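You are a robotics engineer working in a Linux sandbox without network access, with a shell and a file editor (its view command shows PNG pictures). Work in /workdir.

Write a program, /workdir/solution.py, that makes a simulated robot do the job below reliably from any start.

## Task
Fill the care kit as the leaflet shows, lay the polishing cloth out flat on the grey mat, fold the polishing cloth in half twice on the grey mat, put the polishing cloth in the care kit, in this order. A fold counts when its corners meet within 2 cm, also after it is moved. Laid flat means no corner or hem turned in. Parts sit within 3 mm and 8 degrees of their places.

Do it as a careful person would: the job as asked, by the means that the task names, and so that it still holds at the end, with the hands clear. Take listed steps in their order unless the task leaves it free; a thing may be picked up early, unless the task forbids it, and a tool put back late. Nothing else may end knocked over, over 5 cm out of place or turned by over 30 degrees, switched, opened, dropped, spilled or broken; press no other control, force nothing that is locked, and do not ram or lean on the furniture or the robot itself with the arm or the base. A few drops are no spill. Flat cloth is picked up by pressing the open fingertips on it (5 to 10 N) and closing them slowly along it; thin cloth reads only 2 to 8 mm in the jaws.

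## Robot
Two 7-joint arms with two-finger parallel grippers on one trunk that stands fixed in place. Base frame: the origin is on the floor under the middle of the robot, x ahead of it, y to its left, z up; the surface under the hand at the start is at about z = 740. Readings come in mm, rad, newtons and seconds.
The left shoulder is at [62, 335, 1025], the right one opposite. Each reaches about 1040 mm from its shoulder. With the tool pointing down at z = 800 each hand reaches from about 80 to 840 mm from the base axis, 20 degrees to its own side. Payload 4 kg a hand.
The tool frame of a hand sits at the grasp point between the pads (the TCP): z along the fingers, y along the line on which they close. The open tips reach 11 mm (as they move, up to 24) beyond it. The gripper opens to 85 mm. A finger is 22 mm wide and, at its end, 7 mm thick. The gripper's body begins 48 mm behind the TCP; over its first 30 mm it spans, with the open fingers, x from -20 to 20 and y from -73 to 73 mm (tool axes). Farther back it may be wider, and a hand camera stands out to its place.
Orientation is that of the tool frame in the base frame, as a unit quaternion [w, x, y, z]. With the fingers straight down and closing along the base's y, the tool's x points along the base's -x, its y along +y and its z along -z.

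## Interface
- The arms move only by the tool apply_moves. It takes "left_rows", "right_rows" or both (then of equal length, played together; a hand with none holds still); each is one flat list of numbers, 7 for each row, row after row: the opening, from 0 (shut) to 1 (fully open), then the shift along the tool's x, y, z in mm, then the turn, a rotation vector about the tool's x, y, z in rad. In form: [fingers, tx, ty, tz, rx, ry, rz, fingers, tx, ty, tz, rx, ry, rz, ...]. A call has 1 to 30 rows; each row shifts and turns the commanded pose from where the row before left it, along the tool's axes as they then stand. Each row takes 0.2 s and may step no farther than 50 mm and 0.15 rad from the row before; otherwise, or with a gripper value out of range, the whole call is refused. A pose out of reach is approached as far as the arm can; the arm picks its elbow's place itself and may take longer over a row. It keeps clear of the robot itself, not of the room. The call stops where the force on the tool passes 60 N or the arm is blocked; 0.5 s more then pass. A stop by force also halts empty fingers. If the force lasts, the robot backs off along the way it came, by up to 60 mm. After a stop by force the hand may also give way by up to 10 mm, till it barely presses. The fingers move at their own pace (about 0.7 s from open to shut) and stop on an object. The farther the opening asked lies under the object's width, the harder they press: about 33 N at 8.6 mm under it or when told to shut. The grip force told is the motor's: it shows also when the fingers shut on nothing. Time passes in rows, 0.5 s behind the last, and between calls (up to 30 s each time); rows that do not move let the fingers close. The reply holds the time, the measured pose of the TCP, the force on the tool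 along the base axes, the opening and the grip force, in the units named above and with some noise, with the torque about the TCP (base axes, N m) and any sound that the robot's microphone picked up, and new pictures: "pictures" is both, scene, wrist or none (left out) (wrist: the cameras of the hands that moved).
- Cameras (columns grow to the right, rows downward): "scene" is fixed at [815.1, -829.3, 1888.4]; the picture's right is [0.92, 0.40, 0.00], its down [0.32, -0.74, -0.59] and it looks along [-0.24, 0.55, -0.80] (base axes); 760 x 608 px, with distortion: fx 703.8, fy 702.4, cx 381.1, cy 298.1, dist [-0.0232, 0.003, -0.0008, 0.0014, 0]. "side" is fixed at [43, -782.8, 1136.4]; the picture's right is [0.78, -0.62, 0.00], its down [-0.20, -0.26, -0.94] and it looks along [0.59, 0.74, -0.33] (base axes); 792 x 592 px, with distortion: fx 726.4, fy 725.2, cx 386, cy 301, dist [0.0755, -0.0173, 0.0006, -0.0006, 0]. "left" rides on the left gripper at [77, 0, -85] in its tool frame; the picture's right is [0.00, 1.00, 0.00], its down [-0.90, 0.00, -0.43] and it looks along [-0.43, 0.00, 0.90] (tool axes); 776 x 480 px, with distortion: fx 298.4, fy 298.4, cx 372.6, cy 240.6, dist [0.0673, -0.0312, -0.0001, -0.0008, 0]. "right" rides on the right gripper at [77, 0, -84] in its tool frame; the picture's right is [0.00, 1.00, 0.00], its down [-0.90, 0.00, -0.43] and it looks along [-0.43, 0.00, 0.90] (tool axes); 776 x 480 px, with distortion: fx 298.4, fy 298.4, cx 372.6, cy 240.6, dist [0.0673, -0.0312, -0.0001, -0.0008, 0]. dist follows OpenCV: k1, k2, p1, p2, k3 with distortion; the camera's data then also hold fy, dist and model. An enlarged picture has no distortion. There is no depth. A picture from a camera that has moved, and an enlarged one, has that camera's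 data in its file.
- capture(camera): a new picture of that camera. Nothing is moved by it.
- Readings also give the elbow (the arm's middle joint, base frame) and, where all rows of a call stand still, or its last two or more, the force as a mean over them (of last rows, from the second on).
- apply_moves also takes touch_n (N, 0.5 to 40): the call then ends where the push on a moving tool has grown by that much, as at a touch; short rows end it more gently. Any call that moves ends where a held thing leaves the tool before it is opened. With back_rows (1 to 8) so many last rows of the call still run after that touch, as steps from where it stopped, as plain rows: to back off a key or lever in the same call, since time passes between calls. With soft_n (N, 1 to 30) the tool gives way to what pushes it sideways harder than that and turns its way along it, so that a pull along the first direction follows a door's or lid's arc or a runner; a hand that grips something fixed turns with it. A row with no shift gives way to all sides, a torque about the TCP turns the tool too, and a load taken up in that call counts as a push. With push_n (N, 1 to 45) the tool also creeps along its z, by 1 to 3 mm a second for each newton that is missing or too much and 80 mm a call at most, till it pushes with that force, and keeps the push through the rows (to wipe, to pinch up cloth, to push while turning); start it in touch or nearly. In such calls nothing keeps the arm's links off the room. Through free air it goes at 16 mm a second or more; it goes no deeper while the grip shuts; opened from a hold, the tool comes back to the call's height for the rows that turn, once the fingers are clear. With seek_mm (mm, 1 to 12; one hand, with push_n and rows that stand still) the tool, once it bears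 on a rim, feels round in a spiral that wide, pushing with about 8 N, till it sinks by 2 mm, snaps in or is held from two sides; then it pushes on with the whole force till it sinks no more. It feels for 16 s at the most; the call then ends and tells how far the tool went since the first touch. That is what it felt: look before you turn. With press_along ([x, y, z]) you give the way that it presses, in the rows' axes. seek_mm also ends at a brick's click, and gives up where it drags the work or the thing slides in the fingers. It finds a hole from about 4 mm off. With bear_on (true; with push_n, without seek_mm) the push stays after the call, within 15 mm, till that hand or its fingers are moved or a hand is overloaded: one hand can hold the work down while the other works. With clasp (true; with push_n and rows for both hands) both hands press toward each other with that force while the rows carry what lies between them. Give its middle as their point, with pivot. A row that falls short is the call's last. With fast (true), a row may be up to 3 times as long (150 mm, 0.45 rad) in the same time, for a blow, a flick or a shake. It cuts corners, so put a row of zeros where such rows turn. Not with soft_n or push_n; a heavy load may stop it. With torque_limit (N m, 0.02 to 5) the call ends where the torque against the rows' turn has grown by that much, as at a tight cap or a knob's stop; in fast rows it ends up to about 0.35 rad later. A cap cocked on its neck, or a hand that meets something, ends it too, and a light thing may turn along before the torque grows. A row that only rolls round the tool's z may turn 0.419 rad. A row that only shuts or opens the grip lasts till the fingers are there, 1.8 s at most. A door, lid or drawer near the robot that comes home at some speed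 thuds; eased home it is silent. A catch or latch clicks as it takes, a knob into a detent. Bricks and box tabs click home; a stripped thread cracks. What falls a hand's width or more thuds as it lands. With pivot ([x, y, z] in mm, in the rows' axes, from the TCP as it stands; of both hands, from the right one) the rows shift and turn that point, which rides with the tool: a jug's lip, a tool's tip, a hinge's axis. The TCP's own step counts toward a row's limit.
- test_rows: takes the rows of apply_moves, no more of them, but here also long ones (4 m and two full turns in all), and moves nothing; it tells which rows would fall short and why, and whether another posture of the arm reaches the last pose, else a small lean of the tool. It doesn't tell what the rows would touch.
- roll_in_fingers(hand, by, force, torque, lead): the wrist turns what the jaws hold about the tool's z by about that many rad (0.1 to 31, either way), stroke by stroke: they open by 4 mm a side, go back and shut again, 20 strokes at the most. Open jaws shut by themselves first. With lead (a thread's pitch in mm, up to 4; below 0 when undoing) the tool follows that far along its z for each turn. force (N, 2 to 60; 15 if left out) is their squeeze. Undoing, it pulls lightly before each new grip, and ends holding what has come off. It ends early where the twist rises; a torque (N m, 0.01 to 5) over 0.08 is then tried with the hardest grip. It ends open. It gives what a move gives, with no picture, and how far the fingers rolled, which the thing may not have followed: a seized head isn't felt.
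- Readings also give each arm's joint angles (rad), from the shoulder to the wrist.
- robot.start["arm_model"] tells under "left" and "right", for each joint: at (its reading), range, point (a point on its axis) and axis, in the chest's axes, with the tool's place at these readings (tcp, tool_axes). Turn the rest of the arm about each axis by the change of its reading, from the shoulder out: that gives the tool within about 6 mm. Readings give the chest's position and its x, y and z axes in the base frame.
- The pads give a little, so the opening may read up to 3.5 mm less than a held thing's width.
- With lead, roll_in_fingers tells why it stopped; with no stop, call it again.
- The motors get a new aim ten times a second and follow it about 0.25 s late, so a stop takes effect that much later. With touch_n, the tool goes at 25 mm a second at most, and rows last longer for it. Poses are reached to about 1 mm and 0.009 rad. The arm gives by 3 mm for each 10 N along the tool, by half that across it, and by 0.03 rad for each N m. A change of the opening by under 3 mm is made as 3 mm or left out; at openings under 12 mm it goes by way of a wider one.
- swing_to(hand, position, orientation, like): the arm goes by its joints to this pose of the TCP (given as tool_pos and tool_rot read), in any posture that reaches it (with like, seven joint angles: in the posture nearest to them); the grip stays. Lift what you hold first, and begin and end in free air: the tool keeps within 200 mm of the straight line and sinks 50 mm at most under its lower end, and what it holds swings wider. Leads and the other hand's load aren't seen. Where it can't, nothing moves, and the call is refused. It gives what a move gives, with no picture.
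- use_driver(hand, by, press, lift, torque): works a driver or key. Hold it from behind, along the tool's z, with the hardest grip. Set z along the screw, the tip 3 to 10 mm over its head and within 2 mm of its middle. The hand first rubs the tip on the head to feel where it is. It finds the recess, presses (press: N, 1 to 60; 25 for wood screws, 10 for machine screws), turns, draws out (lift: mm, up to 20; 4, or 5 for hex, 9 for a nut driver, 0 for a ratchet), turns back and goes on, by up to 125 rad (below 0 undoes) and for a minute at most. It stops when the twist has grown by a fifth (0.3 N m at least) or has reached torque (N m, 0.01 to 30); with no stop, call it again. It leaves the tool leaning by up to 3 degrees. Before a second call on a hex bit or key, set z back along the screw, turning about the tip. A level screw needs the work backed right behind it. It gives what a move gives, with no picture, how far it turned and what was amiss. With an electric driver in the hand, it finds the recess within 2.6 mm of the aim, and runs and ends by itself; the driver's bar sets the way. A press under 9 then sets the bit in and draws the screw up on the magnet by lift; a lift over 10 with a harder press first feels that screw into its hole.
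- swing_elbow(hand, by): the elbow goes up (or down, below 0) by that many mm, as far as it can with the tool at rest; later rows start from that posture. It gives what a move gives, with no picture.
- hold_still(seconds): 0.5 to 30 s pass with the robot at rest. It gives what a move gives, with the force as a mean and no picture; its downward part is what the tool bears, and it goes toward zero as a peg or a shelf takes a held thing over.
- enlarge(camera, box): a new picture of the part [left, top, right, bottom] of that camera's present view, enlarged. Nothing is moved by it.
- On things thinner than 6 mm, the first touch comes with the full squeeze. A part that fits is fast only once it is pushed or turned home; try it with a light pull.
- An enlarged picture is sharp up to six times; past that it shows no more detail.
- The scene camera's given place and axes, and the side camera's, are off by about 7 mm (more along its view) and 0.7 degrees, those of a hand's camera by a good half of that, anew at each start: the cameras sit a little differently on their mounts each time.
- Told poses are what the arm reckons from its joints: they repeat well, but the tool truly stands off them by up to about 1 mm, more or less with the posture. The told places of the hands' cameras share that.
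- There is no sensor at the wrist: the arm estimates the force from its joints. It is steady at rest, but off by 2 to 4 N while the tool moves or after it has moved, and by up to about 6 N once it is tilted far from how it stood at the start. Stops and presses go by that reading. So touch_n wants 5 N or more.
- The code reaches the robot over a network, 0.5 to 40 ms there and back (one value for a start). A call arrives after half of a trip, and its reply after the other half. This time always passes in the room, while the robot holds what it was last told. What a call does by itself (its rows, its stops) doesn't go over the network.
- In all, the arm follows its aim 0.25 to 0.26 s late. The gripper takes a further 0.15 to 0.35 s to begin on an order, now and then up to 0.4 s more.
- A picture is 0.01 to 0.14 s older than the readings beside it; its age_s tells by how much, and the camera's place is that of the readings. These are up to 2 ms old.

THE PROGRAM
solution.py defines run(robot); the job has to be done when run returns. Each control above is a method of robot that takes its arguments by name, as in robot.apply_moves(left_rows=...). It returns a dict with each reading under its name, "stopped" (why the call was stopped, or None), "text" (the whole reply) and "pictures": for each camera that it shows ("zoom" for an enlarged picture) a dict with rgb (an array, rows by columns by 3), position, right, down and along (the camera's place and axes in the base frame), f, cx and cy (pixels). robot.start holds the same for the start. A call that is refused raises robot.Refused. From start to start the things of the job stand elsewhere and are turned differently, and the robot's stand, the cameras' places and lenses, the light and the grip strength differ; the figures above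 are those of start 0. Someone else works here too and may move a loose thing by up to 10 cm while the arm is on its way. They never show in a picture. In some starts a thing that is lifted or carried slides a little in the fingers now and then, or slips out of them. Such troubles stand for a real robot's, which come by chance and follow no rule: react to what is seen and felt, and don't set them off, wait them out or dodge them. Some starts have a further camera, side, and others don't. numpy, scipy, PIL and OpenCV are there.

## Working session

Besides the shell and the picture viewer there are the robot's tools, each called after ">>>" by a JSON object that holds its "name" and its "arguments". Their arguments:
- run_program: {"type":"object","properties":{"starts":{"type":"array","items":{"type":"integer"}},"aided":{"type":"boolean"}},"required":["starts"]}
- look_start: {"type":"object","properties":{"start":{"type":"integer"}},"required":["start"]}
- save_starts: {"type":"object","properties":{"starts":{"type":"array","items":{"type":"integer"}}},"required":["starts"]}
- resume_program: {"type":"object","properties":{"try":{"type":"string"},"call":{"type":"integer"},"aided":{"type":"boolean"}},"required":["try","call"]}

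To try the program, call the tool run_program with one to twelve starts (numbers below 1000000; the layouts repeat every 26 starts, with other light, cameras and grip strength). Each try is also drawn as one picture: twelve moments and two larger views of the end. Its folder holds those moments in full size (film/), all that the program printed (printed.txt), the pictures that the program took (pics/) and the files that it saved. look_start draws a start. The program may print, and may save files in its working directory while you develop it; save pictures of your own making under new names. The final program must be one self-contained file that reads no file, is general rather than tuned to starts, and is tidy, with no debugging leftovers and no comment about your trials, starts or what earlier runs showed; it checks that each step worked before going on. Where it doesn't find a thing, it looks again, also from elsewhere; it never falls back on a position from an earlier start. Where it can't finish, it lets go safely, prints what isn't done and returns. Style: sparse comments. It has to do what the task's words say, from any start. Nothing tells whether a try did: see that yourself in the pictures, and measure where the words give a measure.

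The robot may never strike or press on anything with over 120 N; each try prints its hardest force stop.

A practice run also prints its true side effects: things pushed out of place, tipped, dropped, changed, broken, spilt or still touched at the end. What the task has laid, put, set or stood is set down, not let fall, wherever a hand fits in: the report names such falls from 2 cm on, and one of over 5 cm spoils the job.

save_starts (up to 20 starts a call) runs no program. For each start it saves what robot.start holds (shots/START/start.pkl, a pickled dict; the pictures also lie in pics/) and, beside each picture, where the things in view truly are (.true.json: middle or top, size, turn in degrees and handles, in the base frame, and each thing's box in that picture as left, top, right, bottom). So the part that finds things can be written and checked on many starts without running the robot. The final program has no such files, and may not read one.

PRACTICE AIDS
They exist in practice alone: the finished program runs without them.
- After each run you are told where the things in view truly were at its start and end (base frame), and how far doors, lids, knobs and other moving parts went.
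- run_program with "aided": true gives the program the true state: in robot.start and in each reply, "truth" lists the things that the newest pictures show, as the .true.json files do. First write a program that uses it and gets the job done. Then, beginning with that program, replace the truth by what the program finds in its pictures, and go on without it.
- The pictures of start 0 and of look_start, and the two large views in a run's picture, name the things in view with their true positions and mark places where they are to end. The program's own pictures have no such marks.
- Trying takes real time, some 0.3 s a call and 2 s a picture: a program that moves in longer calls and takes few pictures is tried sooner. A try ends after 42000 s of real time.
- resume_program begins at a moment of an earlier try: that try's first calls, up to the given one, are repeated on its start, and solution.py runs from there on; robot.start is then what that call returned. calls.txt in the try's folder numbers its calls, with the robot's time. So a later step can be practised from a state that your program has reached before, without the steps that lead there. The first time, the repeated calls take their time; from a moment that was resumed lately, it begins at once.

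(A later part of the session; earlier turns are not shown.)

```bash
cd /workdir; cat src/a_base.py src/b_view.py src/e_cloth_sight.py; cat dev/f1.py dev/w1.py dev/wc.py dev/w0.py
```

```text
"""Fill the care kit, spread the polishing cloth, fold it twice and lay it in the kit."""
import contextlib
import math
import re
from collections import namedtuple

import cv2
import numpy as np
from scipy import ndimage
from scipy.optimize import least_squares, minimize
from scipy.spatial.transform import Rotation

HANDS = ("left", "right")
SIDE = {"left": 1, "right": -1}
TABLE = 740.0
UP = np.array([0.0, 0.0, 1.0])


class Trouble(Exception):
    """A step that could not be done."""


def vec(*values):
    return np.array(values, float)


def norm(v):
    return float(np.linalg.norm(v))


def unit(v):
    return v / max(norm(v), 1e-9)


def level(p, z=0.0):
    return vec(p[0], p[1], z)


def heading(degrees):
    return vec(math.cos(math.radians(degrees)), math.sin(math.radians(degrees)), 0)


def bearing(v):
    return math.degrees(math.atan2(v[1], v[0]))


def wrap(angle, period=360):
    return (angle + period / 2) % period - period / 2


def turn(axis, degrees):
    return Rotation.from_rotvec(unit(axis) * math.radians(degrees)).as_matrix()


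def aim(azimuth=0.0, lean=0.0):
    """Tool axes with the camera on the azimuth side and the fingers leaning that way."""
    return Rotation.from_euler("ZY", [azimuth, -lean], degrees=True).as_matrix() @ np.diag([1.0, -1.0, -1.0])


def tip_length(width):
    return math.sqrt(57.15 ** 2 - (width / 2 - 6) ** 2) - 32.83


def circle(count):
    angles = np.arange(count) * 2 * math.pi / count
    return np.stack([np.cos(angles), np.sin(angles), np.zeros(count)], 1)


# ---------------------------------------------------------------- pictures

class View:
    """A picture with its camera; `mount` is the camera's (shared, refined) mounting error."""

    def __init__(self, picture, mount, tool=None):
        self.rgb = np.asarray(picture["rgb"], np.float32)
        self.focal = vec(picture["f"], picture.get("fy", picture["f"]))
        self.centre = vec(picture["cx"], picture["cy"])
        self.dist = vec(*picture.get("dist", [0] * 5))
        self.told_place = vec(*picture["position"])
        self.told_axes = np.array([picture[k] for k in ("right", "down", "along")], float).T
        self.mount = mount
        self.clear = np.ones(self.rgb.shape[:2], np.float32)
        if tool is not None:
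            self.hide_hand(*tool)

    def pose(self, mount=None):
        mount = self.mount if mount is None else mount
        return (self.told_place + self.told_axes @ mount[:3],
                self.told_axes @ Rotation.from_rotvec(mount[3:] / 300).as_matrix())

    def distort(self, x, y):
        k1, k2, p1, p2, k3 = self.dist
        r2 = np.minimum(x * x + y * y, 2.6)
        gain = 1 + r2 * (k1 + r2 * (k2 + r2 * k3))
        return (x * gain + 2 * p1 * x * y + p2 * (r2 + 2 * x * x),
                y * gain + p1 * (r2 + 2 * y * y) + 2 * p2 * x * y)

    def project(self, points):
        place, axes = self.pose()
        q = (points - place) @ axes
        depth = np.maximum(q[..., 2], 1.0)
        x, y = np.clip(q[..., 0] / depth, -20, 20), np.clip(q[..., 1] / depth, -20, 20)
        return np.stack(self.distort(x, y), -1) * self.focal + self.centre

    def rays(self, pixels):
        seen = (pixels - self.centre) / self.focal
        ideal = seen.copy()
        for _ in range(12):
            ideal += seen - np.stack(self.distort(ideal[..., 0], ideal[..., 1]), -1)
        return np.concatenate([ideal, np.ones_like(ideal[..., :1])], -1)

    def hit(self, rays, z, mount=None):
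        place, axes = self.pose(mount)
        way = rays @ axes.T
        return place + way * ((z - place[2]) / np.minimum(way[..., 2], -1e-3))[..., None]

    def pixel_size(self, points):
        place, axes = self.pose()
        return (points - place) @ axes[:, 2] / self.focal[0]

    def sample(self, image, points):
        """Values of an image of this view at a 2-D array of points in the room."""
        uv = self.project(points).astype(np.float32)
        return cv2.remap(image, uv[..., 0], uv[..., 1], cv2.INTER_LINEAR, borderValue=0)

    def hide(self, corners):
        outline = cv2.convexHull(np.clip(self.project(corners), -3000, 3000).astype(np.int32))
        cv2.fillConvexPoly(self.clear, outline, 0.0)

    def hide_hand(self, place, axes, width):
        tip, half = tip_length(width), width / 2
        boxes = [(22, -45, 45, -75, -50)]
        for s in (1, -1):
            boxes += [(13, s * (half - 1.5), s * (half + 10), tip - 42, tip + 1.5),
                      (16, s * (half - 1.5), s * (half + 20), tip - 62, tip - 36),
                      (18, s * max(half - 18, 0), s * (half + 30), -75, tip - 54)]
        for x, y0, y1, z0, z1 in boxes:
            self.hide(place + np.array([[a, b, c] for a in (-x, x) for b in (y0, y1) for c in (z0, z1)]) @ axes.T)


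class Chart:
    """A level grid of points; rows run along `yaw`, columns to the left of it."""

    def __init__(self, centre, half, cell, yaw=0.0):
        self.cell, self.ahead, self.left = cell, heading(yaw), heading(yaw + 90)
        self.origin = centre - self.ahead * half[0] - self.left * half[1]
        self.points = self.place(*np.mgrid[:int(2 * half[0] / cell) + 1, :int(2 * half[1] / cell) + 1])

    def place(self, row, col):
        return self.origin + self.cell * (np.multiply.outer(row, self.ahead) + np.multiply.outer(col, self.left))


def peak(image):
    return np.unravel_index(np.argmax(image), image.shape)


# ---------------------------------------------------------------- seeing the cloth

CLOTH, CLOTH_SIZE = TABLE + 1, 300.0

Tip = namedtuple("Tip", "place index angle inward")


def yellowness(rgb):
    return (rgb[..., :2].min(2) - rgb[..., 2]) / (rgb.max(2) + 10)


def cloth_mask(views, chart):
    """Where every view that has a clear look shows yellow."""
    least = np.full(chart.points.shape[:2], np.inf)
    for view in views:
        tone = view.sample(yellowness(cv2.GaussianBlur(view.rgb, (0, 0), 0.7)), chart.points)
        least = np.minimum(least, np.where(view.sample(view.clear, chart.points) > 0.99, tone, np.inf))
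    least[np.isinf(least)] = 0
    disc = cv2.getStructuringElement(cv2.MORPH_ELLIPSE, (11, 11))
    core = cv2.dilate(cv2.erode(np.uint8(least > 0.36), np.ones((3, 3))), disc, iterations=2)
    return cv2.morphologyEx(core & (least > 0.2), cv2.MORPH_CLOSE, disc)


class Outline:
    """The cloth's rim as seen from above: a point every millimetre, counter-clockwise."""

    def __init__(self, views, centre, azimuth=0.0):
        chart = Chart(centre, (340, 460), 1.0)
        mask = cloth_mask(views, chart)
        self.inside = chart.points[cv2.distanceTransform(mask, cv2.DIST_L2, 3) > 22] - UP
        rims = cv2.findContours(mask, cv2.RETR_EXTERNAL, cv2.CHAIN_APPROX_NONE)[0]
        rim = max(rims, key=cv2.contourArea, default=None)
        self.area = 0.0 if rim is None else cv2.contourArea(rim) / CLOTH_SIZE ** 2
        if self.area < 0.04:
            raise Trouble("the cloth is not to be seen")
        rim = ndimage.gaussian_filter1d(rim[:, 0].astype(float), 1.2, axis=0, mode="wrap")
        points = chart.place(rim[:, 1], rim[:, 0]) - UP
        if np.cross(points, np.roll(points, -1, 0))[:, 2].sum() < 0:
            points = points[::-1]
        run = np.cumsum(np.linalg.norm(points - np.roll(points, 1, 0), axis=1))
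        self.points = np.stack([np.interp(np.arange(int(run[-1])), run, p, period=run[-1]) for p in points.T], 1)
        self.centre = self.points.mean(0)

        # Sides and corners of the box-like shape, from the far left corner round by the left side.
        self.azimuth = azimuth + wrap(cv2.minAreaRect(self.points[:, :2].astype(np.float32))[2] - azimuth, 90)
        ends = [self.extreme(self.azimuth + 45 + 90 * k) for k in range(4)]
        self.corners = self.points[ends]
        self.sides = [self.between(a, b) for a, b in zip(ends, np.roll(ends, -1))]
        self.lengths = np.linalg.norm(self.corners - np.roll(self.corners, -1, 0), axis=1)

    def extreme(self, azimuth):
        return int(np.argmax(self.points @ heading(azimuth)))

    def along(self, index, steps):
        return unit(self.points[(index + steps) % len(self.points)] - self.points[index])

    def between(self, first, last):
        return np.roll(self.points, -first, 0)[:(last - first) % len(self.points) + 1]

    def middle(self, side):
        points = self.sides[side]
        return points[len(points) // 2]

    def tips(self, scale=18):
        ahead, behind = (np.roll(self.points, s, 0) - self.points for s in (-scale, scale))
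        angle = np.degrees(np.arctan2(np.cross(ahead, behind)[:, 2], (ahead * behind).sum(1))) % 360
        sharpest = ndimage.minimum_filter1d(angle, 2 * scale, mode="wrap")
        return [Tip(self.points[i], i, angle[i], unit(unit(ahead[i]) + unit(behind[i])))
                for i in np.flatnonzero((angle == sharpest) & (angle < 128))]

    def breadth(self, tip):
        """The angle that the rim makes well behind a tip; a corner that lies doubled is narrow."""
        ways = [self.points[(tip.index + 90 * s) % len(self.points)] - self.points[(tip.index + 15 * s) % len(self.points)] for s in (-1, 1)]
        return (bearing(ways[0]) - bearing(ways[1])) % 360

    def ends(self, ahead):
        """Left and right end of the far (1) or near (-1) edge; a ripple's tip stands out ahead, not aside."""
        return [self.points[self.extreme(self.azimuth + SIDE[hand] * (90 - 28 * ahead))] for hand in HANDS]

    def line(self, side):
        """A point on the side's middle part and the unit vector along it."""
        points = self.sides[side]
        points = points[len(points) // 5:len(points) - len(points) // 5]
        return points.mean(0), unit(np.arange(len(points)) @ (points - points.mean(0)))

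    def is_open(self):
        """All four corners are out; ripples may remain."""
        return self.area > 0.83 and self.lengths.min() > 225

    def is_sharp(self, corner):
        return any(tip.angle < 112 and norm(tip.place - self.corners[corner]) < 5 for tip in self.tips())

    def is_flat(self):
        return self.area > 0.92 and self.lengths.min() > 277 and all(map(self.is_sharp, range(4)))

    def is_strip(self):
        """Halves that miss each other make the shape longer or wider."""
        return self.area > 0.44 and 280 < self.lengths[::2].min() and (self.lengths < (313, 158, 313, 158)).all()

    def is_square(self):
        return 0.21 < self.area < 0.266 and 122 < self.lengths.min() and self.lengths.max() < 161


def film_pose(point, az):
    axes = aim(az - 90, -55)
    return {"right": Pose(level(point, TABLE + 75) - heading(az + 90) * 135, axes, 85)}
def shot(arms, cam, point, half=42):
    uv = cam.project(point); k = half / cam.pixel_size(point)
    arms.robot.enlarge(camera='right', box=[int(uv[0] - k), int(uv[1] - k * .6), int(uv[0] + k), int(uv[1] + k * .6)])
def film(f, pin, az, deep, thick, lean, press, extra=12):
    arms = f.arms; W = deep + extra; C0 = tc()[0]
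    def grip(z, w):
        tilt = math.degrees(math.asin(thick / (max(w, 14) + 6)))
        return abreast({"left": pin - heading(az) * w / 2 + UP * z}, az, tilt, w, {"left": lean})
    centre = pin - heading(az) * deep * 0.45 - heading(az + 90) * 12 + UP * 12
    pose = film_pose(centre, az)["right"]
    arms.go({"right": pose._replace(place=pose.place + vec(0, -40, 110), axes=aim(az - 90, 0))})
    cam = arms.look({"right": pose}, grip(110, W), grip(45, W), grip(14, W), free=False)["right"]
    def tell(tag):
        shot(arms, cam, centre); log('   ', tag, widths(arms), arms.read('left', 'contact_force'), ints(tc()[0] - C0))
    tell('above')
    arms.go(*(grip(z, W) for z in (5, 0, -press, -press))); tell('pressed')
    ws = np.linspace(W, 13, int((W - 13) / 4) + 1)[1:]
    for part in np.array_split(ws, 4):
        arms.go(*(grip(-press, w) for w in part), grip(-press, part[-1])); tell(f'w {part[-1]:.0f}')
    arms.go(*[grip(-2, 0)] * 3); tell('shut')
    arms.go({"left": arms.moved("left", UP * 22 + heading(az) * 5)}, step=15); tell('lift')
    arms.go(grip(3, 0), grip(-1, 0), step=15)
    arms.go(*(grip(-1.4, w) for w in [0, *np.linspace(0, W, 7)[1:], W, W]), grip(4, W), grip(25, W)); tell('opened')
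def cycle(f, square, leans, thick, pin=42, half=56, press=4, pace=4):
    arms = f.arms; C0 = tc()[0]
    point, across = square.line(1)
    frame = Frame(*point[:2], bearing(across) + 90)
    x, y = frame.local(square.points).T
    centre = (y[x < pin].min() + y[x < pin].max()) / 2
    f.plough(either_side(frame.at(pin, centre), frame.yaw, half), frame.yaw, dict.fromkeys(HANDS, pin + 14), thick, leans, press, pace)
    length = CLOTH_SIZE / 2 - pin
    arms.go({hand: arms.moved(hand, heading(frame.yaw) * 40 + UP * (length + 42)) for hand in HANDS}, step=30, holding=HANDS)
    end = frame.at(pin - 5, centre, CLOTH)
    def grip(back, z, share): return abreast(either_side(end + vec(back, 0, z), 0, half), 0, 20 * share, 0, leans)
    arms.go(grip(length + 30, length + 45, 0), step=30)
    f.lay(grip, length, 30, 36)
    square = f.look(); C = tc()[0]; log('    CYCLE', ints((C - C[3] - C0 + C0[3])[:3, :2])); return square
PLAN = [('end', 46, 2.4, 2, 4), ('end', 46, 1.0, 2, 4), ('end', 30, 2.4, 2, 4), ('end', 62, 2.4, 2, 4),
        ('fold', 42, 0.8, 22, 4), ('fold', 42, 2.5, 2, 4), ('fold', 28, 2.5, 2, 4),
        ('cyc', 2.5), ('cyc', 2.5), ('cyc', 1.5), ('cyc', 3.5), ('cyc', 1.5)]
def run(robot):
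    kind, *a = PLAN[startno() % 12]; robot = Spy(robot); arms = Arms(robot); mat, kit, views = survey(arms); f = Folder(arms, mat, kit); log(kind, a)
    try:
        cloth = f.flatten(f.look()); strip = f.fold_once(cloth)
        if kind == 'end':
            point, along = strip.line(2); frame = Frame(*point[:2], bearing(along)); x, y = frame.local(strip.points).T
            lane = y[x < x.min() + 40].min() + 14
            return film(f, frame.at(x[abs(y - lane) < 8].min() + a[0], lane), frame.yaw, *a)
        square = f.fold_twice(strip)
        if kind == 'fold':
            point, across = square.line(1); frame = Frame(*point[:2], bearing(across) + 90); x, y = frame.local(square.points).T
            return film(f, frame.at(a[0], y[x < 42].min() + 16), frame.yaw, *a, 14)
        for _ in range(3): square = cycle(f, square, UPRIGHT, a[0])
    except Trouble as e:
        log('TROUBLE', repr(e))
class Enough(Exception): pass
PLAN = {394: dict(drop='right'), 405: dict(drop='left'), 417: dict(drop='right'), 395: dict(drop='both'), 423: dict(drop='both')}
_reached = Folder.reached
def reached(self, stage, cloth):
    r = _reached(self, stage, cloth)
    if stage: log('   reached', stage, bool(r))
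    if not r and (stage > 1 and stage > self.stage or self.arms.reply['t'] > LIMIT) or stage and self.arms.reply['t'] > LIMIT + 30: raise Enough()
    return r
Folder.reached = reached
_put_down = Folder.put_down
def put_down(self):
    import sys; log('   MISHAP', repr(sys.exc_info()[1])[:150]); _put_down(self)
Folder.put_down = put_down
_note = Folder.note
def note(self, tag):
    _note(self, tag)
    if tag == 'hung' and V.get('drop') in ('left', 'right', 'both'):
        if V['drop'] == 'both':
            self.arms.go({h: self.arms.moved(h, vec(190, 0, -60)) for h in HANDS})
        self.arms.go({h: Pose(width=20) for h in (HANDS if V['drop'] == 'both' else [V['drop']])}, {'right': Pose(), 'rows': 3}); V['drop'] = 'done'
        raise Slipped('forced')
Folder.note = note
for name in ('brush', 'trail', 'stroke'): traced(Folder, name)
LIMIT = 230
def run(robot):
    V.update(PLAN.get(startno(), {})); robot = Spy(robot); arms = Arms(robot); mat, kit, views = survey(arms); f = Folder(arms, mat, kit); log(V)
    try:
        f.put_away(); log('DONE', arms.reply['t'], tc()[0].tolist())
    except (Trouble, Enough) as e:
        log('TROUBLE', repr(e)); say(arms, 'trouble', *HANDS)
def ints(a): return np.round(a).astype(int).tolist()
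def tc():
    c = TRUTH['polishing cloth']; return np.array(c['own_corners'], float), c
def cloth_truth():
    if 'polishing cloth' not in TRUTH: return ''
    C, c = tc(); P = C[:, :2]
    return f"T {ints(P)} open={c['lies_open']} top={c['top_z']:.0f} max={max(norm(a - b) for a in P for b in P):.0f}"
def traced(cls, name, after=None):
    old = getattr(cls, name, None)
    if old is None: return
    def new(self, *a, **k):
        if after is None: log(f"[{self.arms.robot.n}] t={self.arms.reply['t']} {name}")
        r = old(self, *a, **k)
        if after: after(self, r, *a, **k)
        return r
    setattr(cls, name, new)
def widths(arms): return ' '.join(f"{h[0]}={arms.read(h, 'grip_width')}/{arms.read(h, 'finger_force'):.0f}" for h in HANDS)
def seen(self, o, *a, **k): log(f"  [{self.arms.robot.n}] see A={o.area:.3f} L={ints(o.lengths)} tips={[int(t.angle) for t in o.tips()]}", cloth_truth())
for name in ('spread', 'tug', 'shake_out', 'put_down', 'fold_once', 'fold_twice', 'stow', 'flatten', 'untuck'): traced(Folder, name)
traced(Folder, 'look', seen); traced(Folder, 'stow', seen)
traced(Folder, 'pinch', lambda self, r, grip, width, *a, **k: log('   pinch', width, widths(self.arms)))
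_survey = survey
def survey(arms):
    mat, kit, views = _survey(arms); log('cal', ints(mat), TRUTH['grey mat_top']['top'], arms.mounts); return mat, kit, views
def note(self, tag):
    log('   ', tag, widths(self.arms), ints(tc()[0]))
Folder.note = note
Packer.note = lambda self, tag: log('   ', tag)
def part_truth(part):
    t = TRUTH.get(part.name)
    return t and (vec(*t['centre']), t['tilt'])
def seen_line(part, s):
    t = part_truth(part)
    if s is None or t is None: return f"{part.colour} seen={s is not None} true={t}"
    return f"{part.colour} at {ints(s.foot)} err={s.foot + s.axis * part.height / 2 - t[0]} tilt={math.degrees(math.acos(np.clip(s.axis[2], -1, 1))):.0f}/{t[1]} s={s.score:.2f}"
def ptrace(name, after=None):
    old = getattr(Packer, name)
    def new(self, *a, **k):
        if after is None: log(f"[{self.arms.robot.n}] t={self.arms.reply['t']} {name}", *[x.colour if isinstance(x, Part) else f"{x.hand[0]} az={x.azimuth:.0f} lean={x.lean} room={x.room:.0f}" for x in a if isinstance(x, (Part, Grip))])
        r = old(self, *a, **k)
        if after: after(self, r, *a, **k)
        return r
    setattr(Packer, name, new)
for name in ('search', 'shift', 'insert'): ptrace(name)
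ptrace('__init__', lambda self, r, *a: [log('  survey', seen_line(p, s)) for p, s in self.seen.items()])
for name in ('inspect', 'search'): ptrace(name, lambda self, r, part, *a: log(f'  [{self.arms.robot.n}] saw', seen_line(part, self.seen[part])))
ptrace('take', lambda self, r, part, grip: log('   took', widths(self.arms), part_truth(part)))
_is_seated = is_seated
def is_seated(part, views, foot):
    r = _is_seated(part, views, foot); t = part_truth(part); log('   seated', part.colour, r, *is_seated.last, 'true', t[0] - foot - UP * part.height / 2, t[1]); return r
```

```bash
cd /workdir; cat src/g_parts.py; ls runs/072_start509/pics | head -40; ls runs | tail -30
```

```text
# ---------------------------------------------------------------- filling the kit

Grip = namedtuple("Grip", "hand azimuth lean room useful")

INSERTING = 50, 25              # azimuth and lean of the right hand at the sockets
RIGHTING_LEAN = 55              # a toppled part is taken at this lean and turned by a right angle


def upright(seen):
    return seen.axis[2] > 0.7


def grasp(part, seen, axes):
    """The open hand round the part."""
    width = 2 * part.radius
    if abs(seen.axis[2]) > 0.7:
        point = seen.foot + seen.axis * (part.grip if upright(seen) else part.height - part.grip)
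        return Pose(point - axes[:, 2] * (tip_length(width) - 1), axes, width + 16)
    point = seen.foot + seen.axis * min(part.grip, part.height / 2 + 2) - UP * min(part.radius - 2.5, 10)
    return touching(point, axes, width)._replace(width=width + 16)


def workable(hand, pose):
    return in_reach(hand, pose) and in_reach(hand, pose._replace(place=level(pose.place, TABLE + 125)))


def room(pose, obstacles):
    """The hand's least level distance from upright cylinders (x, y, top, radius) that reach up to it."""
    tip, half = tip_length(pose.width), pose.width / 2
    points = [(x, s * (half + y), tip - z) for x in (-12, 12) for s in (1, -1) for y, z in ((0, 0), (9, 0), (10, 20), (18, 40), (28, 62))]
    points += [(x, y, z) for x, z, wide in ((-22, -48, 45), (22, -48, 45), (60, -75, 25), (102, -80, 25), (-45, -80, 35), (-75, -110, 30))
               for y in (-wide, 0, wide)]
    points = pose.place + np.array(points) @ pose.axes.T
    gaps = np.linalg.norm(points[:, None, :2] - obstacles[:, :2], axis=2) - obstacles[:, 3]
    return float(np.min(gaps, where=points[:, 2:] < obstacles[:, 2] + 6, initial=99))


class Packer:
    """Only the right hand reaches the sockets; what is too far for it, the left hand brings nearer."""

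    def __init__(self, arms, mat, kit, views):
        self.arms, self.mat, self.kit = arms, mat, kit
        self.seated, self.hand, self.taken, self.mishaps = [], "right", None, 0
        views = [*views, arms.look({"left": Pose(vec(570, mat.y + 400, TABLE + 300), aim(0, 28))})["left"]]
        self.seen = {part: locate(part, views, mat.at(50, 370), (290, 220), kit) for part in PARTS}
        self.note_cloth(views)

    def note_cloth(self, views):
        chart = Chart(self.mat.at(z=CLOTH + 6), (260, 360), 2.0)
        self.cloth = chart.points[::4, ::4][cloth_mask(views, chart)[::4, ::4] > 0]

    def socket(self, part, z=KIT_FLOOR):
        return self.kit.at(*SOCKETS[PARTS.index(part), :2], z)

    def empty(self):
        return [i for i, part in enumerate(PARTS) if part not in self.seated]

    def obstacles(self, but):
        rim = [(x, y) for x in (-262, 40) for y in range(-105, 106, 15)] + [(x, y) for y in (-112, 112) for x in range(-260, 41, 15)]
        rows = [[*self.kit.at(x, y, KIT_RIM), 2] for x, y in rim]
        for part, seen in self.seen.items():
            if seen and part is not but:
                for share in (0.25, 0.75):
                    middle = seen.foot + seen.axis * part.height * share
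                    rows.append([*middle[:2], seen.foot[2] + sink(part, -seen.axis), part.radius])
        return np.array(rows)

    def rest(self, hand):
        place = self.mat.at(-150, 0) if hand == "right" else self.mat.at(-170, 0)
        return {hand: Pose(vec(max(place[0], 450), 570 if hand == "left" else -290, TABLE + 250), aim(0, 22), 85)}

    def call(self, hand):
        """Clears the table's middle for one hand."""
        self.hand, other = hand, HANDS[hand == "left"]
        if norm(self.arms.goal[other].place - self.rest(other)[other].place) > 10:
            self.arms.go(*self.arms.risen(other), self.rest(other))
        self.arms.ease()

    # Looking

    def search(self, part):
        """Looks over the whole table, from other places each time."""
        arms, mat = self.arms, self.mat
        for back, height in ((-130, 300), (-40, 330), (-170, 230)):
            views = []
            for y, azimuth in ((0, 0), (130, 15), (-110, -15)):
                views += arms.look(*arms.risen(*HANDS, height=170), {
                    hand: Pose(level(vec(max(470, mat.x + back), np.clip(mat.y, -40, 30) + SIDE[hand] * 210 + 30 + y), TABLE + height), aim(azimuth, 25), 85)
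                    for hand in HANDS}).values()
            self.note_cloth(views)
            self.kit = track_kit(views[1::2], self.kit, self.empty()) or self.kit
            found = []
            for x, y, half in ((50, 380, (290, 210)), (-45, 0, (190, 200)), (-45, -330, (190, 160))):
                if not any(seen.score > SURE for seen in found):
                    found += filter(None, [locate(part, views, mat.at(x, y), half, self.kit)])
            self.seen[part] = max(found, key=lambda seen: seen.score, default=None)
            if self.seen[part]:
                return
        raise Trouble(f"the {part.name} is not to be seen")

    def viewpoints(self, hand, point):
        """Two or three poses in reach from which the point is seen near and aslant."""
        for offset in (0, -40, 40, -80, 80, -110):
            for lean in (25, 44):
                azimuth = bearing(point - SHOULDER[hand]) + offset
                ahead, aside = heading(azimuth), heading(azimuth + 90)
                aside *= np.sign(aside @ vec(-1, 0.5, 0))
                poses = [Pose(level(point, TABLE + 125) - ahead * back + aside * out, aim(azimuth, max(lean, least)), 85)
                         for back, out, least in ((160, 0, 33), (85, 70, 0), (110, -100, 0))]
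                if all(in_reach(hand, pose) for pose in poses[:2]):
                    return [pose for pose in poses if in_reach(hand, pose)]
        raise Blocked("a part cannot be looked at")

    def inspect(self, part, hand):
        """Finds the part and its neighbours anew from close by."""
        point, views = self.seen[part].foot, []
        self.call(hand)
        for pose in self.viewpoints(hand, point):
            views.append(self.arms.look(*self.arms.risen(hand), {hand: pose})[hand])
            self.seen[part] = locate(part, views, point, (130, 130), self.kit) if len(views) > 1 else None
            if self.seen[part] and self.seen[part].score > SURE:
                break
        for other, seen in self.seen.items():
            if other is not part and other not in self.seated and seen and norm(seen.foot - point) < 180:
                found = locate(other, views, seen.foot, (110, 110), self.kit)
                self.seen[other] = found if found and found.score > SURE else seen

    def check_sockets(self, parts):
        arms, kit = self.arms, self.kit
        self.call("right")
        views = [arms.look(*arms.risen("right"), {"right": Pose(kit.at(-125, y, TABLE + 150), aim(kit.yaw + 20, 25), 85)})["right"] for y in (-70, 20)]
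        self.kit = track_kit(views, kit, [i for i, part in enumerate(PARTS) if part not in parts]) or kit
        self.seated = [part for part in parts if is_seated(part, views, self.socket(part))]
        self.seen.update({part: Sighting(self.socket(part), UP, 1.0) for part in parts})

    # Planning

    def choose_grip(self, part, seen):
        """The hand and attitude that leave room round the part; a useful grip can insert it or, if toppled, right it."""
        obstacles, options = self.obstacles(part), []
        for hand in HANDS:
            radial = bearing(seen.foot - SHOULDER[hand])
            around = radial + np.arange(-100, 101, 10)
            if upright(seen):
                attitudes = [(azimuth, lean) for lean in {"left": (20, 32, 44), "right": INSERTING[1:]}[hand] for azimuth in around]
            elif seen.axis[2] < -0.7:
                attitudes = [(azimuth, RIGHTING_LEAN) for azimuth in around]
            else:
                footward = bearing(-seen.axis)
                attitudes = [(footward, RIGHTING_LEAN)] + [(footward + flip, lean) for flip in (0, 180) for lean in (25, 10, -10)]
            for azimuth, lean in attitudes:
                pose, askew = grasp(part, seen, aim(azimuth, lean)), abs(wrap(azimuth - radial))
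                if askew < 105 and workable(hand, pose):
                    gap = room(pose, obstacles)
                    useful = hand == "right" if upright(seen) else lean == RIGHTING_LEAN
                    merit = min(gap, 22) + 4 * min(gap - 6, 0) + 16 * useful - 0.05 * askew - 0.15 * abs(lean - 25) * upright(seen)
                    options.append((merit, Grip(hand, wrap(azimuth), lean, gap, useful)))
        return max(options, default=(0, None))[1]

    def free_spot(self, part, grip):
        """A bare place from which the part can be taken usefully; gives the part's pose there, the hand's and its azimuth."""
        hand, seen, others = grip.hand, self.seen[part], self.obstacles(part)
        held, righting = grasp(part, seen, aim(grip.azimuth, grip.lean)), grip.lean == RIGHTING_LEAN

        def merit(spot):
            bare = min(np.linalg.norm(self.cloth[:, :2] - spot[:2], axis=1).min(initial=200),
                       (np.linalg.norm(others[:, :2] - spot[:2], axis=1) - others[:, 3]).min() - 25) - part.radius
            y = self.mat.local(spot)[1] - MAT_HALF
            return min(bare, 45) + 3 * min(bare - 15, 0) + 8 * (y > 0) - 15 * (abs(y) < part.radius + 4) - 0.05 * abs(spot[0] - 530)

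        best = -np.inf, None
        for spot in sorted((self.mat.at(x, y) for x in range(-175, -20, 25) for y in range(80, 340, 25)), key=merit, reverse=True):
            for offset in (-90, 90, -75, 75) if righting else (0, -30, 30, -60, 60, -85, 85, -100, 100):
                azimuth = bearing(spot - SHOULDER[hand]) + SIDE[hand] * offset
                axes = aim(azimuth, grip.lean - 90 * righting)
                spin = axes @ held.axes.T
                axis = spin @ seen.axis
                goal = Sighting(spot + UP * sink(part, axis) - level(axis) * part.height / 2, axis, 1.0)
                pose = Pose(goal.foot + spin @ (held.place - seen.foot), axes, held.width)
                onward = all(workable(hand, pose._replace(axes=aim(azimuth, lean))) for lean in (grip.lean, grip.lean - 45 * righting)) \
                    and workable(hand, pose) and self.choose_grip(part, goal)
                gap = min(room(pose, others), onward.room, 20) - 25 * (not onward.useful) if onward else -np.inf
                if gap > 12:
                    return goal, pose, azimuth
                best = max(best, (gap, (goal, pose, azimuth)), key=lambda option: option[0])
        if best[1] is None:
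            raise Trouble(f"there is no free place for the {part.name}")
        return best[1]

    # Handling

    def take(self, part, grip):
        arms, hand, width = self.arms, grip.hand, 2 * part.radius
        pose = grasp(part, self.seen[part], aim(grip.azimuth, grip.lean))
        arms.go({hand: pose._replace(place=level(pose.place, TABLE + 125))}, {hand: pose._replace(place=pose.place + UP * 45), "step": 25},
                {hand: pose, "step": 14}, {hand: Pose()}, {hand: Pose(width=width + 3)}, {hand: Pose(width=width - 7 - 3 * (part.colour == "black")), "rows": 2},
                {hand: Pose(), "rows": 2})
        if not arms.holds(hand) or arms.pose(hand).width > width + 4:
            raise Slipped(f"the {part.name} was missed")
        self.taken = arms.goal[hand]

    def carry(self, part, hand, *poses, clear=0.0):
        """Legs that lift the part just over all that is in the way and take it to above the poses."""
        now, base = self.arms.goal[hand], self.seen[part].foot[2] - sink(part, self.seen[part].axis)
        track = np.linspace(now.place[:2], poses[-1].place[:2], 40)
        things = np.vstack([self.obstacles(part), np.c_[self.cloth[:, :2], np.tile((TABLE + 32, 0), (len(self.cloth), 1))]])
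        gaps = np.linalg.norm(things[:, None, :2] - track, axis=2).min(1) - things[:, 3]
        top = things[gaps < part.radius + 40, 2].max(initial=max(base, TABLE + clear)) + 10
        z = max(now.place[2], self.taken.place[2] - base + top)
        return [{hand: Pose(level(now.place, z)), "step": 18}] + [{hand: Pose(level(pose.place, z), pose.axes)} for pose in poses]

    def move(self, hand, *legs, **options):
        return self.arms.go(*legs, step=30, holding=[hand], **options)

    def let_go(self, part, hand):
        arms = self.arms
        arms.go({hand: Pose(width=2 * part.radius + 9), "rows": 2}, {hand: Pose(), "rows": 2}, {hand: arms.moved(hand, UP * 36), "step": 14},
                *arms.risen(hand))

    def set_down(self, part, hand, place):
        self.move(hand, {hand: Pose(place + UP * 18), "step": 20})
        self.move(hand, {hand: Pose(place - UP * 4), "step": 6}, touch_n=6)
        self.let_go(part, hand)

    def shift(self, part, grip):
        """Brings the part to a free place, and rights it on the way if the grip allows."""
        hand = grip.hand
        goal, pose, azimuth = self.free_spot(part, grip)
        self.take(part, grip)
        turning = [Pose(pose.place, aim(azimuth, grip.lean))] * (grip.lean == RIGHTING_LEAN)
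        self.move(hand, *self.carry(part, hand, *turning, pose, clear=50 * len(turning)))
        self.set_down(part, hand, pose.place)
        self.seen[part] = goal

    def line_up(self, part, sag, approach=False):
        """Holds the part before its socket and looks at both; gives the way from the part's foot to the hand."""
        arms, hand = self.arms, "right"
        for attempt in range(3):
            kit, axes = self.kit, aim(self.kit.yaw + INSERTING[0], INSERTING[1])
            reach = grasp(part, Sighting(np.zeros(3), UP, 1.0), axes).place + UP * sag
            before = Pose(self.socket(part, INSERT_TOP + 22) - heading(kit.yaw) * 70 + reach, axes)
            self.move(hand, *(self.carry(part, hand, before) if approach and not attempt else []), {hand: before, "step": 20})
            view = arms.look({hand: Pose()}, holding=[hand])[hand]
            self.kit = track_kit([view], kit, self.empty()) or kit
            if norm(self.kit.at() - kit.at()) < 15:
                break
        place = arms.pose(hand).place
        return place - foot_in_hand(part, view, place - reach, unit(level(axes[:, 0])))

    def insert(self, part, grip):
        """An early touch means that the part has slid down in the fingers; one that won't go in is taken back."""
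        arms, hand, sag = self.arms, "right", 0.0

        def depth():
            return INSERT_TOP + reach[2] - arms.pose(hand).place[2]

        self.take(part, grip)
        for attempt in range(2):
            reach = self.line_up(part, sag, attempt == 0)
            self.move(hand, {hand: Pose(self.socket(part, INSERT_TOP + 22) + reach), "step": 24}, {hand: Pose(self.socket(part, INSERT_TOP + 14) + reach)})
            self.move(hand, {hand: Pose(self.socket(part, KIT_FLOOR - 3) + reach), "step": 5}, touch_n=8)
            self.note(f"inhand {reach - grasp(part, Sighting(np.zeros(3), UP, 1.0), arms.goal[hand].axes).place} depth {depth():.1f}")
            if depth() > -2.5:
                break
            sag -= depth()
            self.move(hand, {hand: arms.moved(hand, UP * 22), "step": 12})
        press = {"push_n": 10, "press_along": (arms.goal[hand].axes.T @ -UP).tolist()}
        if -2.5 < depth() < 12:
            self.move(hand, {hand: Pose(), "rows": 5}, **press)
        if -2.5 < depth() < 4:
            self.move(hand, {hand: Pose(), "rows": 8}, seek_mm=5, **press)
        if depth() < 4:
            self.move(hand, {hand: arms.moved(hand, UP * 25), "step": 12})
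            self.move(hand, *self.carry(part, hand, self.taken))
            self.set_down(part, hand, self.taken.place)
        else:
            self.let_go(part, hand)
            self.check_sockets(self.seated + [part])

    def advance(self, part):
        for other, seen in self.seen.items():
            if seen is None or other is part and not self.choose_grip(part, seen):
                self.search(other)
        before = self.seen[part]
        grip = self.choose_grip(part, before)
        if grip is None:
            raise Trouble(f"the {part.name} is out of reach")
        self.inspect(part, grip.hand)
        seen = self.seen[part]
        again = seen and self.choose_grip(part, seen)
        if again and again.hand == grip.hand and norm(seen.foot - before.foot) < 40:
            (self.insert if upright(seen) and again.useful and seen.foot[2] < TABLE + 3 else self.shift)(part, again)

    def recover(self, part):
        """A lost part is sought below the hand and, every other time, on the whole table; near its socket, it may have gone in."""
        below = level(self.arms.goal[self.hand].place, TABLE)
        self.mishaps += 1
        self.seen[part] = Sighting(below, UP, 0.0) if self.mishaps % 2 else None
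        self.arms.release()
        if norm(below - self.socket(part)) < 100:
            self.check_sockets(self.seated + [part])

    def fill(self):
        mishap = False
        while len(self.seated) < len(PARTS):
            self.arms.check_time()
            try:
                (self.recover if mishap else self.advance)(PARTS[self.empty()[0]])
                mishap = False
            except (Slipped, Blocked):
                mishap = True

    def note(self, tag):
        pass

000_left.json
000_left.png
000_right.json
000_right.png
000_scene.json
000_scene.png
000_side.json
000_side.png
005_left.json
005_left.png
005_right.json
005_right.png
006_left.json
006_left.png
006_right.json
006_right.png
008_left.json
008_left.png
008_right.json
008_right.png
009_left.json
009_left.png
009_right.json
009_right.png
013_left.json
013_left.png
013_right.json
013_right.png
026_left.json
026_left.png
026_right.json
026_right.png
029_left.json
029_left.png
029_right.json
029_right.png
038_left.json
038_left.png
038_right.json
038_right.png
065_start495
066_start442
067_start442
068_start442
069_start442
070_start442
071_start496
071_start497
071_start498
071_start499
071_start500
071_start501
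071_start502
071_start503
071_start504
071_start505
071_start506
071_start507
072_start508
072_start509
072_start510
072_start511
072_start512
072_start513
072_start514
072_start515
072_start516
072_start517
072_start518
072_start519
```

```bash
cd /workdir; for s in 509 510 508 517 519; do ls runs/072_start$s/pics/*zoom*.png | wc -l; python dev/mont.py view/f$s.png 3 0.66 $(ls runs/072_start$s/pics/*zoom*.png); done; tail -12 runs/072_start509/log.txt; cat dev/mont.py; cat dev/spy.py dev/mkr.sh dev/v0.py dev/e8.py
```

```text
9
9
9
9
9
    tail [603. -73.  -1.] l=2.2/43 r=2.9/43 [[475, -85, 852], [475, -82, 854], [624, -74, 742], [627, -64, 741]]
    ironed l=85.7/1 r=85.7/2 [[641, -75, 745], [632, -71, 742], [634, -82, 743], [636, -69, 741]]
  [37] see A=0.246 L=[143, 152, 138, 143] tips=[111, 114, 105] T [[641, -74], [633, -72], [633, -82], [635, -70]] open=0.26 top=762 max=12
    above l=55.1/0 r=85.3/0 [-0.4, -1.1, 0.0] [[0, 0, 0], [0, 0, 0], [0, 0, 0], [0, 0, 0]]
    pressed l=55.4/1 r=85.3/0 [-1.4, -0.6, 7.5] [[0, 0, 0], [0, 0, 0], [0, 0, 0], [0, 0, 0]]
    w 43 l=43.2/2 r=85.3/0 [-4.0, -1.1, 6.1] [[-2, -1, 1], [-1, 0, 0], [0, -1, 0], [0, 0, 0]]
    w 30 l=29.9/1 r=85.3/0 [-5.2, -1.0, 7.9] [[-4, -2, 0], [-2, -1, 0], [-2, -2, 0], [-1, -1, 0]]
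    w 22 l=20.2/0 r=85.3/0 [-1.0, -0.9, 6.3] [[-3, -2, -1], [-2, -1, 0], [-1, -2, 0], [-1, -1, 0]]
    w 13 l=10.8/2 r=85.3/0 [-2.1, -0.2, 6.1] [[-4, -3, 0], [-2, -2, 1], [-1, -2, 0], [-1, -1, 0]]
    shut l=3.6/43 r=85.3/0 [-2.7, 2.0, 7.4] [[-1, -2, 2], [3, -1, 1], [3, -1, 0], [3, 0, 0]]
    lift l=3.6/43 r=85.3/0 [0.9, -0.6, -0.4] [[-1, -2, 0], [2, -1, 1], [4, -1, 0], [4, 0, 0]]
    opened l=55.4/0 r=85.3/0 [0.2, -1.7, -1.6] [[-2, -2, -2], [-3, -2, -1], [-1, -2, -1], [1, 0, 0]]
import sys, cv2, numpy as np
def mont(ims, cols, scale=1.0, labels=None):
    out=[]
    h=max(i.shape[0] for i in ims); w=max(i.shape[1] for i in ims)
    for k,i in enumerate(ims):
        c=np.zeros((h,w,3),np.uint8); c[:i.shape[0],:i.shape[1]]=i if i.ndim==3 else i[...,None]
        c=cv2.resize(c,None,fx=scale,fy=scale,interpolation=cv2.INTER_AREA if scale<1 else cv2.INTER_CUBIC)
        if labels: cv2.putText(c,str(labels[k]),(5,20),0,0.6,(0,0,255),2)
        out.append(c)
    while len(out)%cols: out.append(np.zeros_like(out[0]))
    return np.vstack([np.hstack(out[i:i+cols]) for i in range(0,len(out),cols)])
if __name__=='__main__':
    o=sys.argv[1]; cols=int(sys.argv[2]); sc=float(sys.argv[3]); fs=sys.argv[4:]
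    cv2.imwrite(o,mont([cv2.imread(f) for f in fs],cols,sc,[f.replace('pics/','').replace('.png','')[-22:] for f in fs]))
# ---- development only
import os, pickle, time
TRUTH = {}
np.set_printoptions(precision=1, suppress=True, linewidth=200)
def log(*a):
    with open("log.txt", "a") as f: print(*a, file=f)
def startno(): return int(re.search(r"start(\d+)", os.getcwd())[1])
def say(arms, tag, *hands):
    r = arms.reply
    log(f"[{arms.robot.n}] t={r['t']} {tag}", *[f"| {h[0]} p={r[h+'_tool_pos']} F={r[h+'_contact_force']} w={r[h+'_grip_width']} gf={r[h+'_finger_force']}" for h in hands])
def snap(arms, centre, half=170):
    c = arms.robot.start['pictures'].get('side')
    if c is None: return
    d = centre - c["position"]; z = d @ c["along"]; u, v = c["cx"] + c["f"] * d @ c["right"] / z, c["cy"] + c["f"] * d @ c["down"] / z
    k = half * c["f"] / z; H, W = c["rgb"].shape[:2]
    try: arms.robot.enlarge(camera='side', box=[int(max(0, u - k)), int(max(0, v - k * .78)), int(min(W, u + k)), int(min(H, v + k * .78))])
    except Exception as e: log('snap', e)
class Spy:
    def __init__(self, robot): self.robot, self.start, self.n, self.Refused = robot, robot.start, 0, robot.Refused; self.note(robot.start, 'start')
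    def note(self, r, name):
        for t in r.get("truth") or []: TRUTH[t["name"] + ("_top" if "top" in t else "")] = t
        extra = [l[:260] for l in r["text"].split("\n") if not l.startswith(("left_", "right_", "chest", "t:")) and "joints allow" not in l and l.strip() and name not in ('start', 'enlarge', 'capture')]
        if extra: log(f"    <{self.n}>", *extra)
        if r.get("pictures") and name != 'enlarge':
            slim = {k: v for k, v in r.items() if k != 'pictures'}
            slim['pictures'] = {c: {k: v for k, v in p.items() if k != 'rgb'} for c, p in r['pictures'].items()}
            pickle.dump((slim, dict(TRUTH)), open(f"r{self.n:03d}.pkl", "wb"))
    def __getattr__(self, name):
        def call(**kw):
            r = getattr(self.robot, name)(**kw); self.n += 1; self.note(r, name); return r
        return call
#!/bin/bash
# dev/mkr.sh source_run experiment.py : builds a resume experiment
cd /workdir; n=$(ls runs | tail -1 | cut -c1-3); cat src/[a-i]_*.py dev/spy.py dev/wc.py dev/w0.py dev/v0.py "$2" > solution.py
echo "FIRST = $((10#$n + 1))" >> solution.py; echo "CAL = \"$(grep -h '^cal' runs/$1/log.txt | head -1)\"" >> solution.py; python dev/undef.py solution.py
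def resumed(robot, text):
    robot = Spy(robot); arms = Arms(robot)
    m = eval(re.search(r"cal (\[.*?\]) (\[.*?\])", text)[2]); M = eval(re.search(r"(\{'left.*?\})", text)[1], {'array': np.array})
    for h in HANDS: arms.mounts[h][:] = M[h]; arms.goal[h] = arms.goal[h]._replace(width=85 if arms.goal[h].width > 84 else arms.goal[h].width)
    log(text); mat = Frame(m[0] + 0.5, m[1], 0); return arms, Folder(arms, mat, Frame(mat.x + 92, mat.y - 322, 0))
def snap(arms, centre, half=170, cam='side'):
    if cam not in CAMS:
        try: CAMS[cam] = arms.robot.capture(camera=cam)['pictures'][cam]
        except Exception: CAMS[cam] = None
    c = CAMS[cam]
    if c is None: return
    d = centre - c["position"]; z = d @ c["along"]; u, v = c["cx"] + c["f"] * d @ c["right"] / z, c["cy"] + c["f"] * d @ c["down"] / z
    k = half * c["f"] / z; H, W = c["rgb"].shape[:2]
    arms.robot.enlarge(camera=cam, box=[int(max(0, u - k)), int(max(0, v - k * .78)), int(min(W, u + k)), int(min(H, v + k * .78))])
CAMS = {}
def variant():
    """Counts the runs of this solution, so that several resumes in a row try several variants."""
    mine = int(os.path.basename(os.getcwd())[:3]) if os.path.basename(os.getcwd())[:3].isdigit() else 0
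    return mine - FIRST
def tell(f, tag, C0, centre=None, half=100):
    if centre is not None: snap(f.arms, centre, half)
    C = tc()[0]
    log('   ', tag, widths(f.arms), [f.arms.read(h, 'contact_force') for h in HANDS], 'moved', ints(C - C0), 'max', int(max(norm(a - b) for a in C for b in C)))
def run(robot):
    arms, f = resumed(robot, CAL); var = {**BASE, **VARIANTS[variant() % len(VARIANTS)]}; log(os.getcwd(), VARIANTS[variant() % len(VARIANTS)])
    views = [View(robot.start['pictures'][h], arms.mounts[h], arms.pose(h)) for h in HANDS] if 'left' in robot.start['pictures'] else None
    square = Outline(views, f.mat.at(z=CLOTH + 1), 0) if views else f.look(azimuth=0)
    pin, half, press = var['pin'], var['half'], var['press']; C0 = tc()[0]
    point, across = square.line(1)
    frame = Frame(*point[:2], bearing(across) + 90)
    x, y = frame.local(square.points).T
    centre = (y[x < pin].min() + y[x < pin].max()) / 2
    C = frame.at(30, centre - 70, TABLE + 15)
    pins = either_side(frame.at(pin, centre), frame.yaw, half); W = pin + 14
    def grip(z, w):
        tilt = math.degrees(math.asin(var['thick'] / (max(w, 14) + 6))) - np.interp(w, (pin - var['b'], pin - var['a']), (var['peel'], 0))
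        poses = abreast({h: p - heading(frame.yaw) * w / 2 + UP * z for h, p in pins.items()}, frame.yaw, tilt, w)
        return poses
    beside = {hand: pose._replace(place=pose.place + heading(frame.yaw + 90) * SIDE[hand] * 30) for hand, pose in grip(110, W).items()}
    arms.go(beside, grip(45, W), grip(14, W))
    if var['look']: snap(arms, C, 45)
    ws = np.linspace(W, 13, int((W - 13) / var['pace']) + 1)[1:]
    arms.go(*(grip(z, W) for z in (5, 0, -press, -press)), *(grip(-press, w) for w in ws), *[grip(-var['end'], 0)] * 2); tell(f, 'shut', C0, C, 45)
    length = CLOTH_SIZE / 2 - pin
    arms.go({h: arms.moved(h, heading(frame.yaw) * 40 + UP * (length + 42)) for h in HANDS}, step=30); tell(f, 'hang', tc()[0][2])
    if var['lay']:
        f.lay_square(f.kit.at(-192, 0, KIT_FLOOR + 1), f.kit.yaw, half, length, 30, 28, 45); arms.go(f.lifted(60), pictures='wrist'); tell(f, 'laid', tc()[0][2])
BASE = dict(pin=42, half=56, press=4, thick=0.8, pace=4, peel=0, a=4, b=16, end=2, look=0, lay=1)
VARIANTS = [dict(look=0), dict(press=7, end=5), dict(peel=18), dict(pace=2), dict(pin=28)]
```

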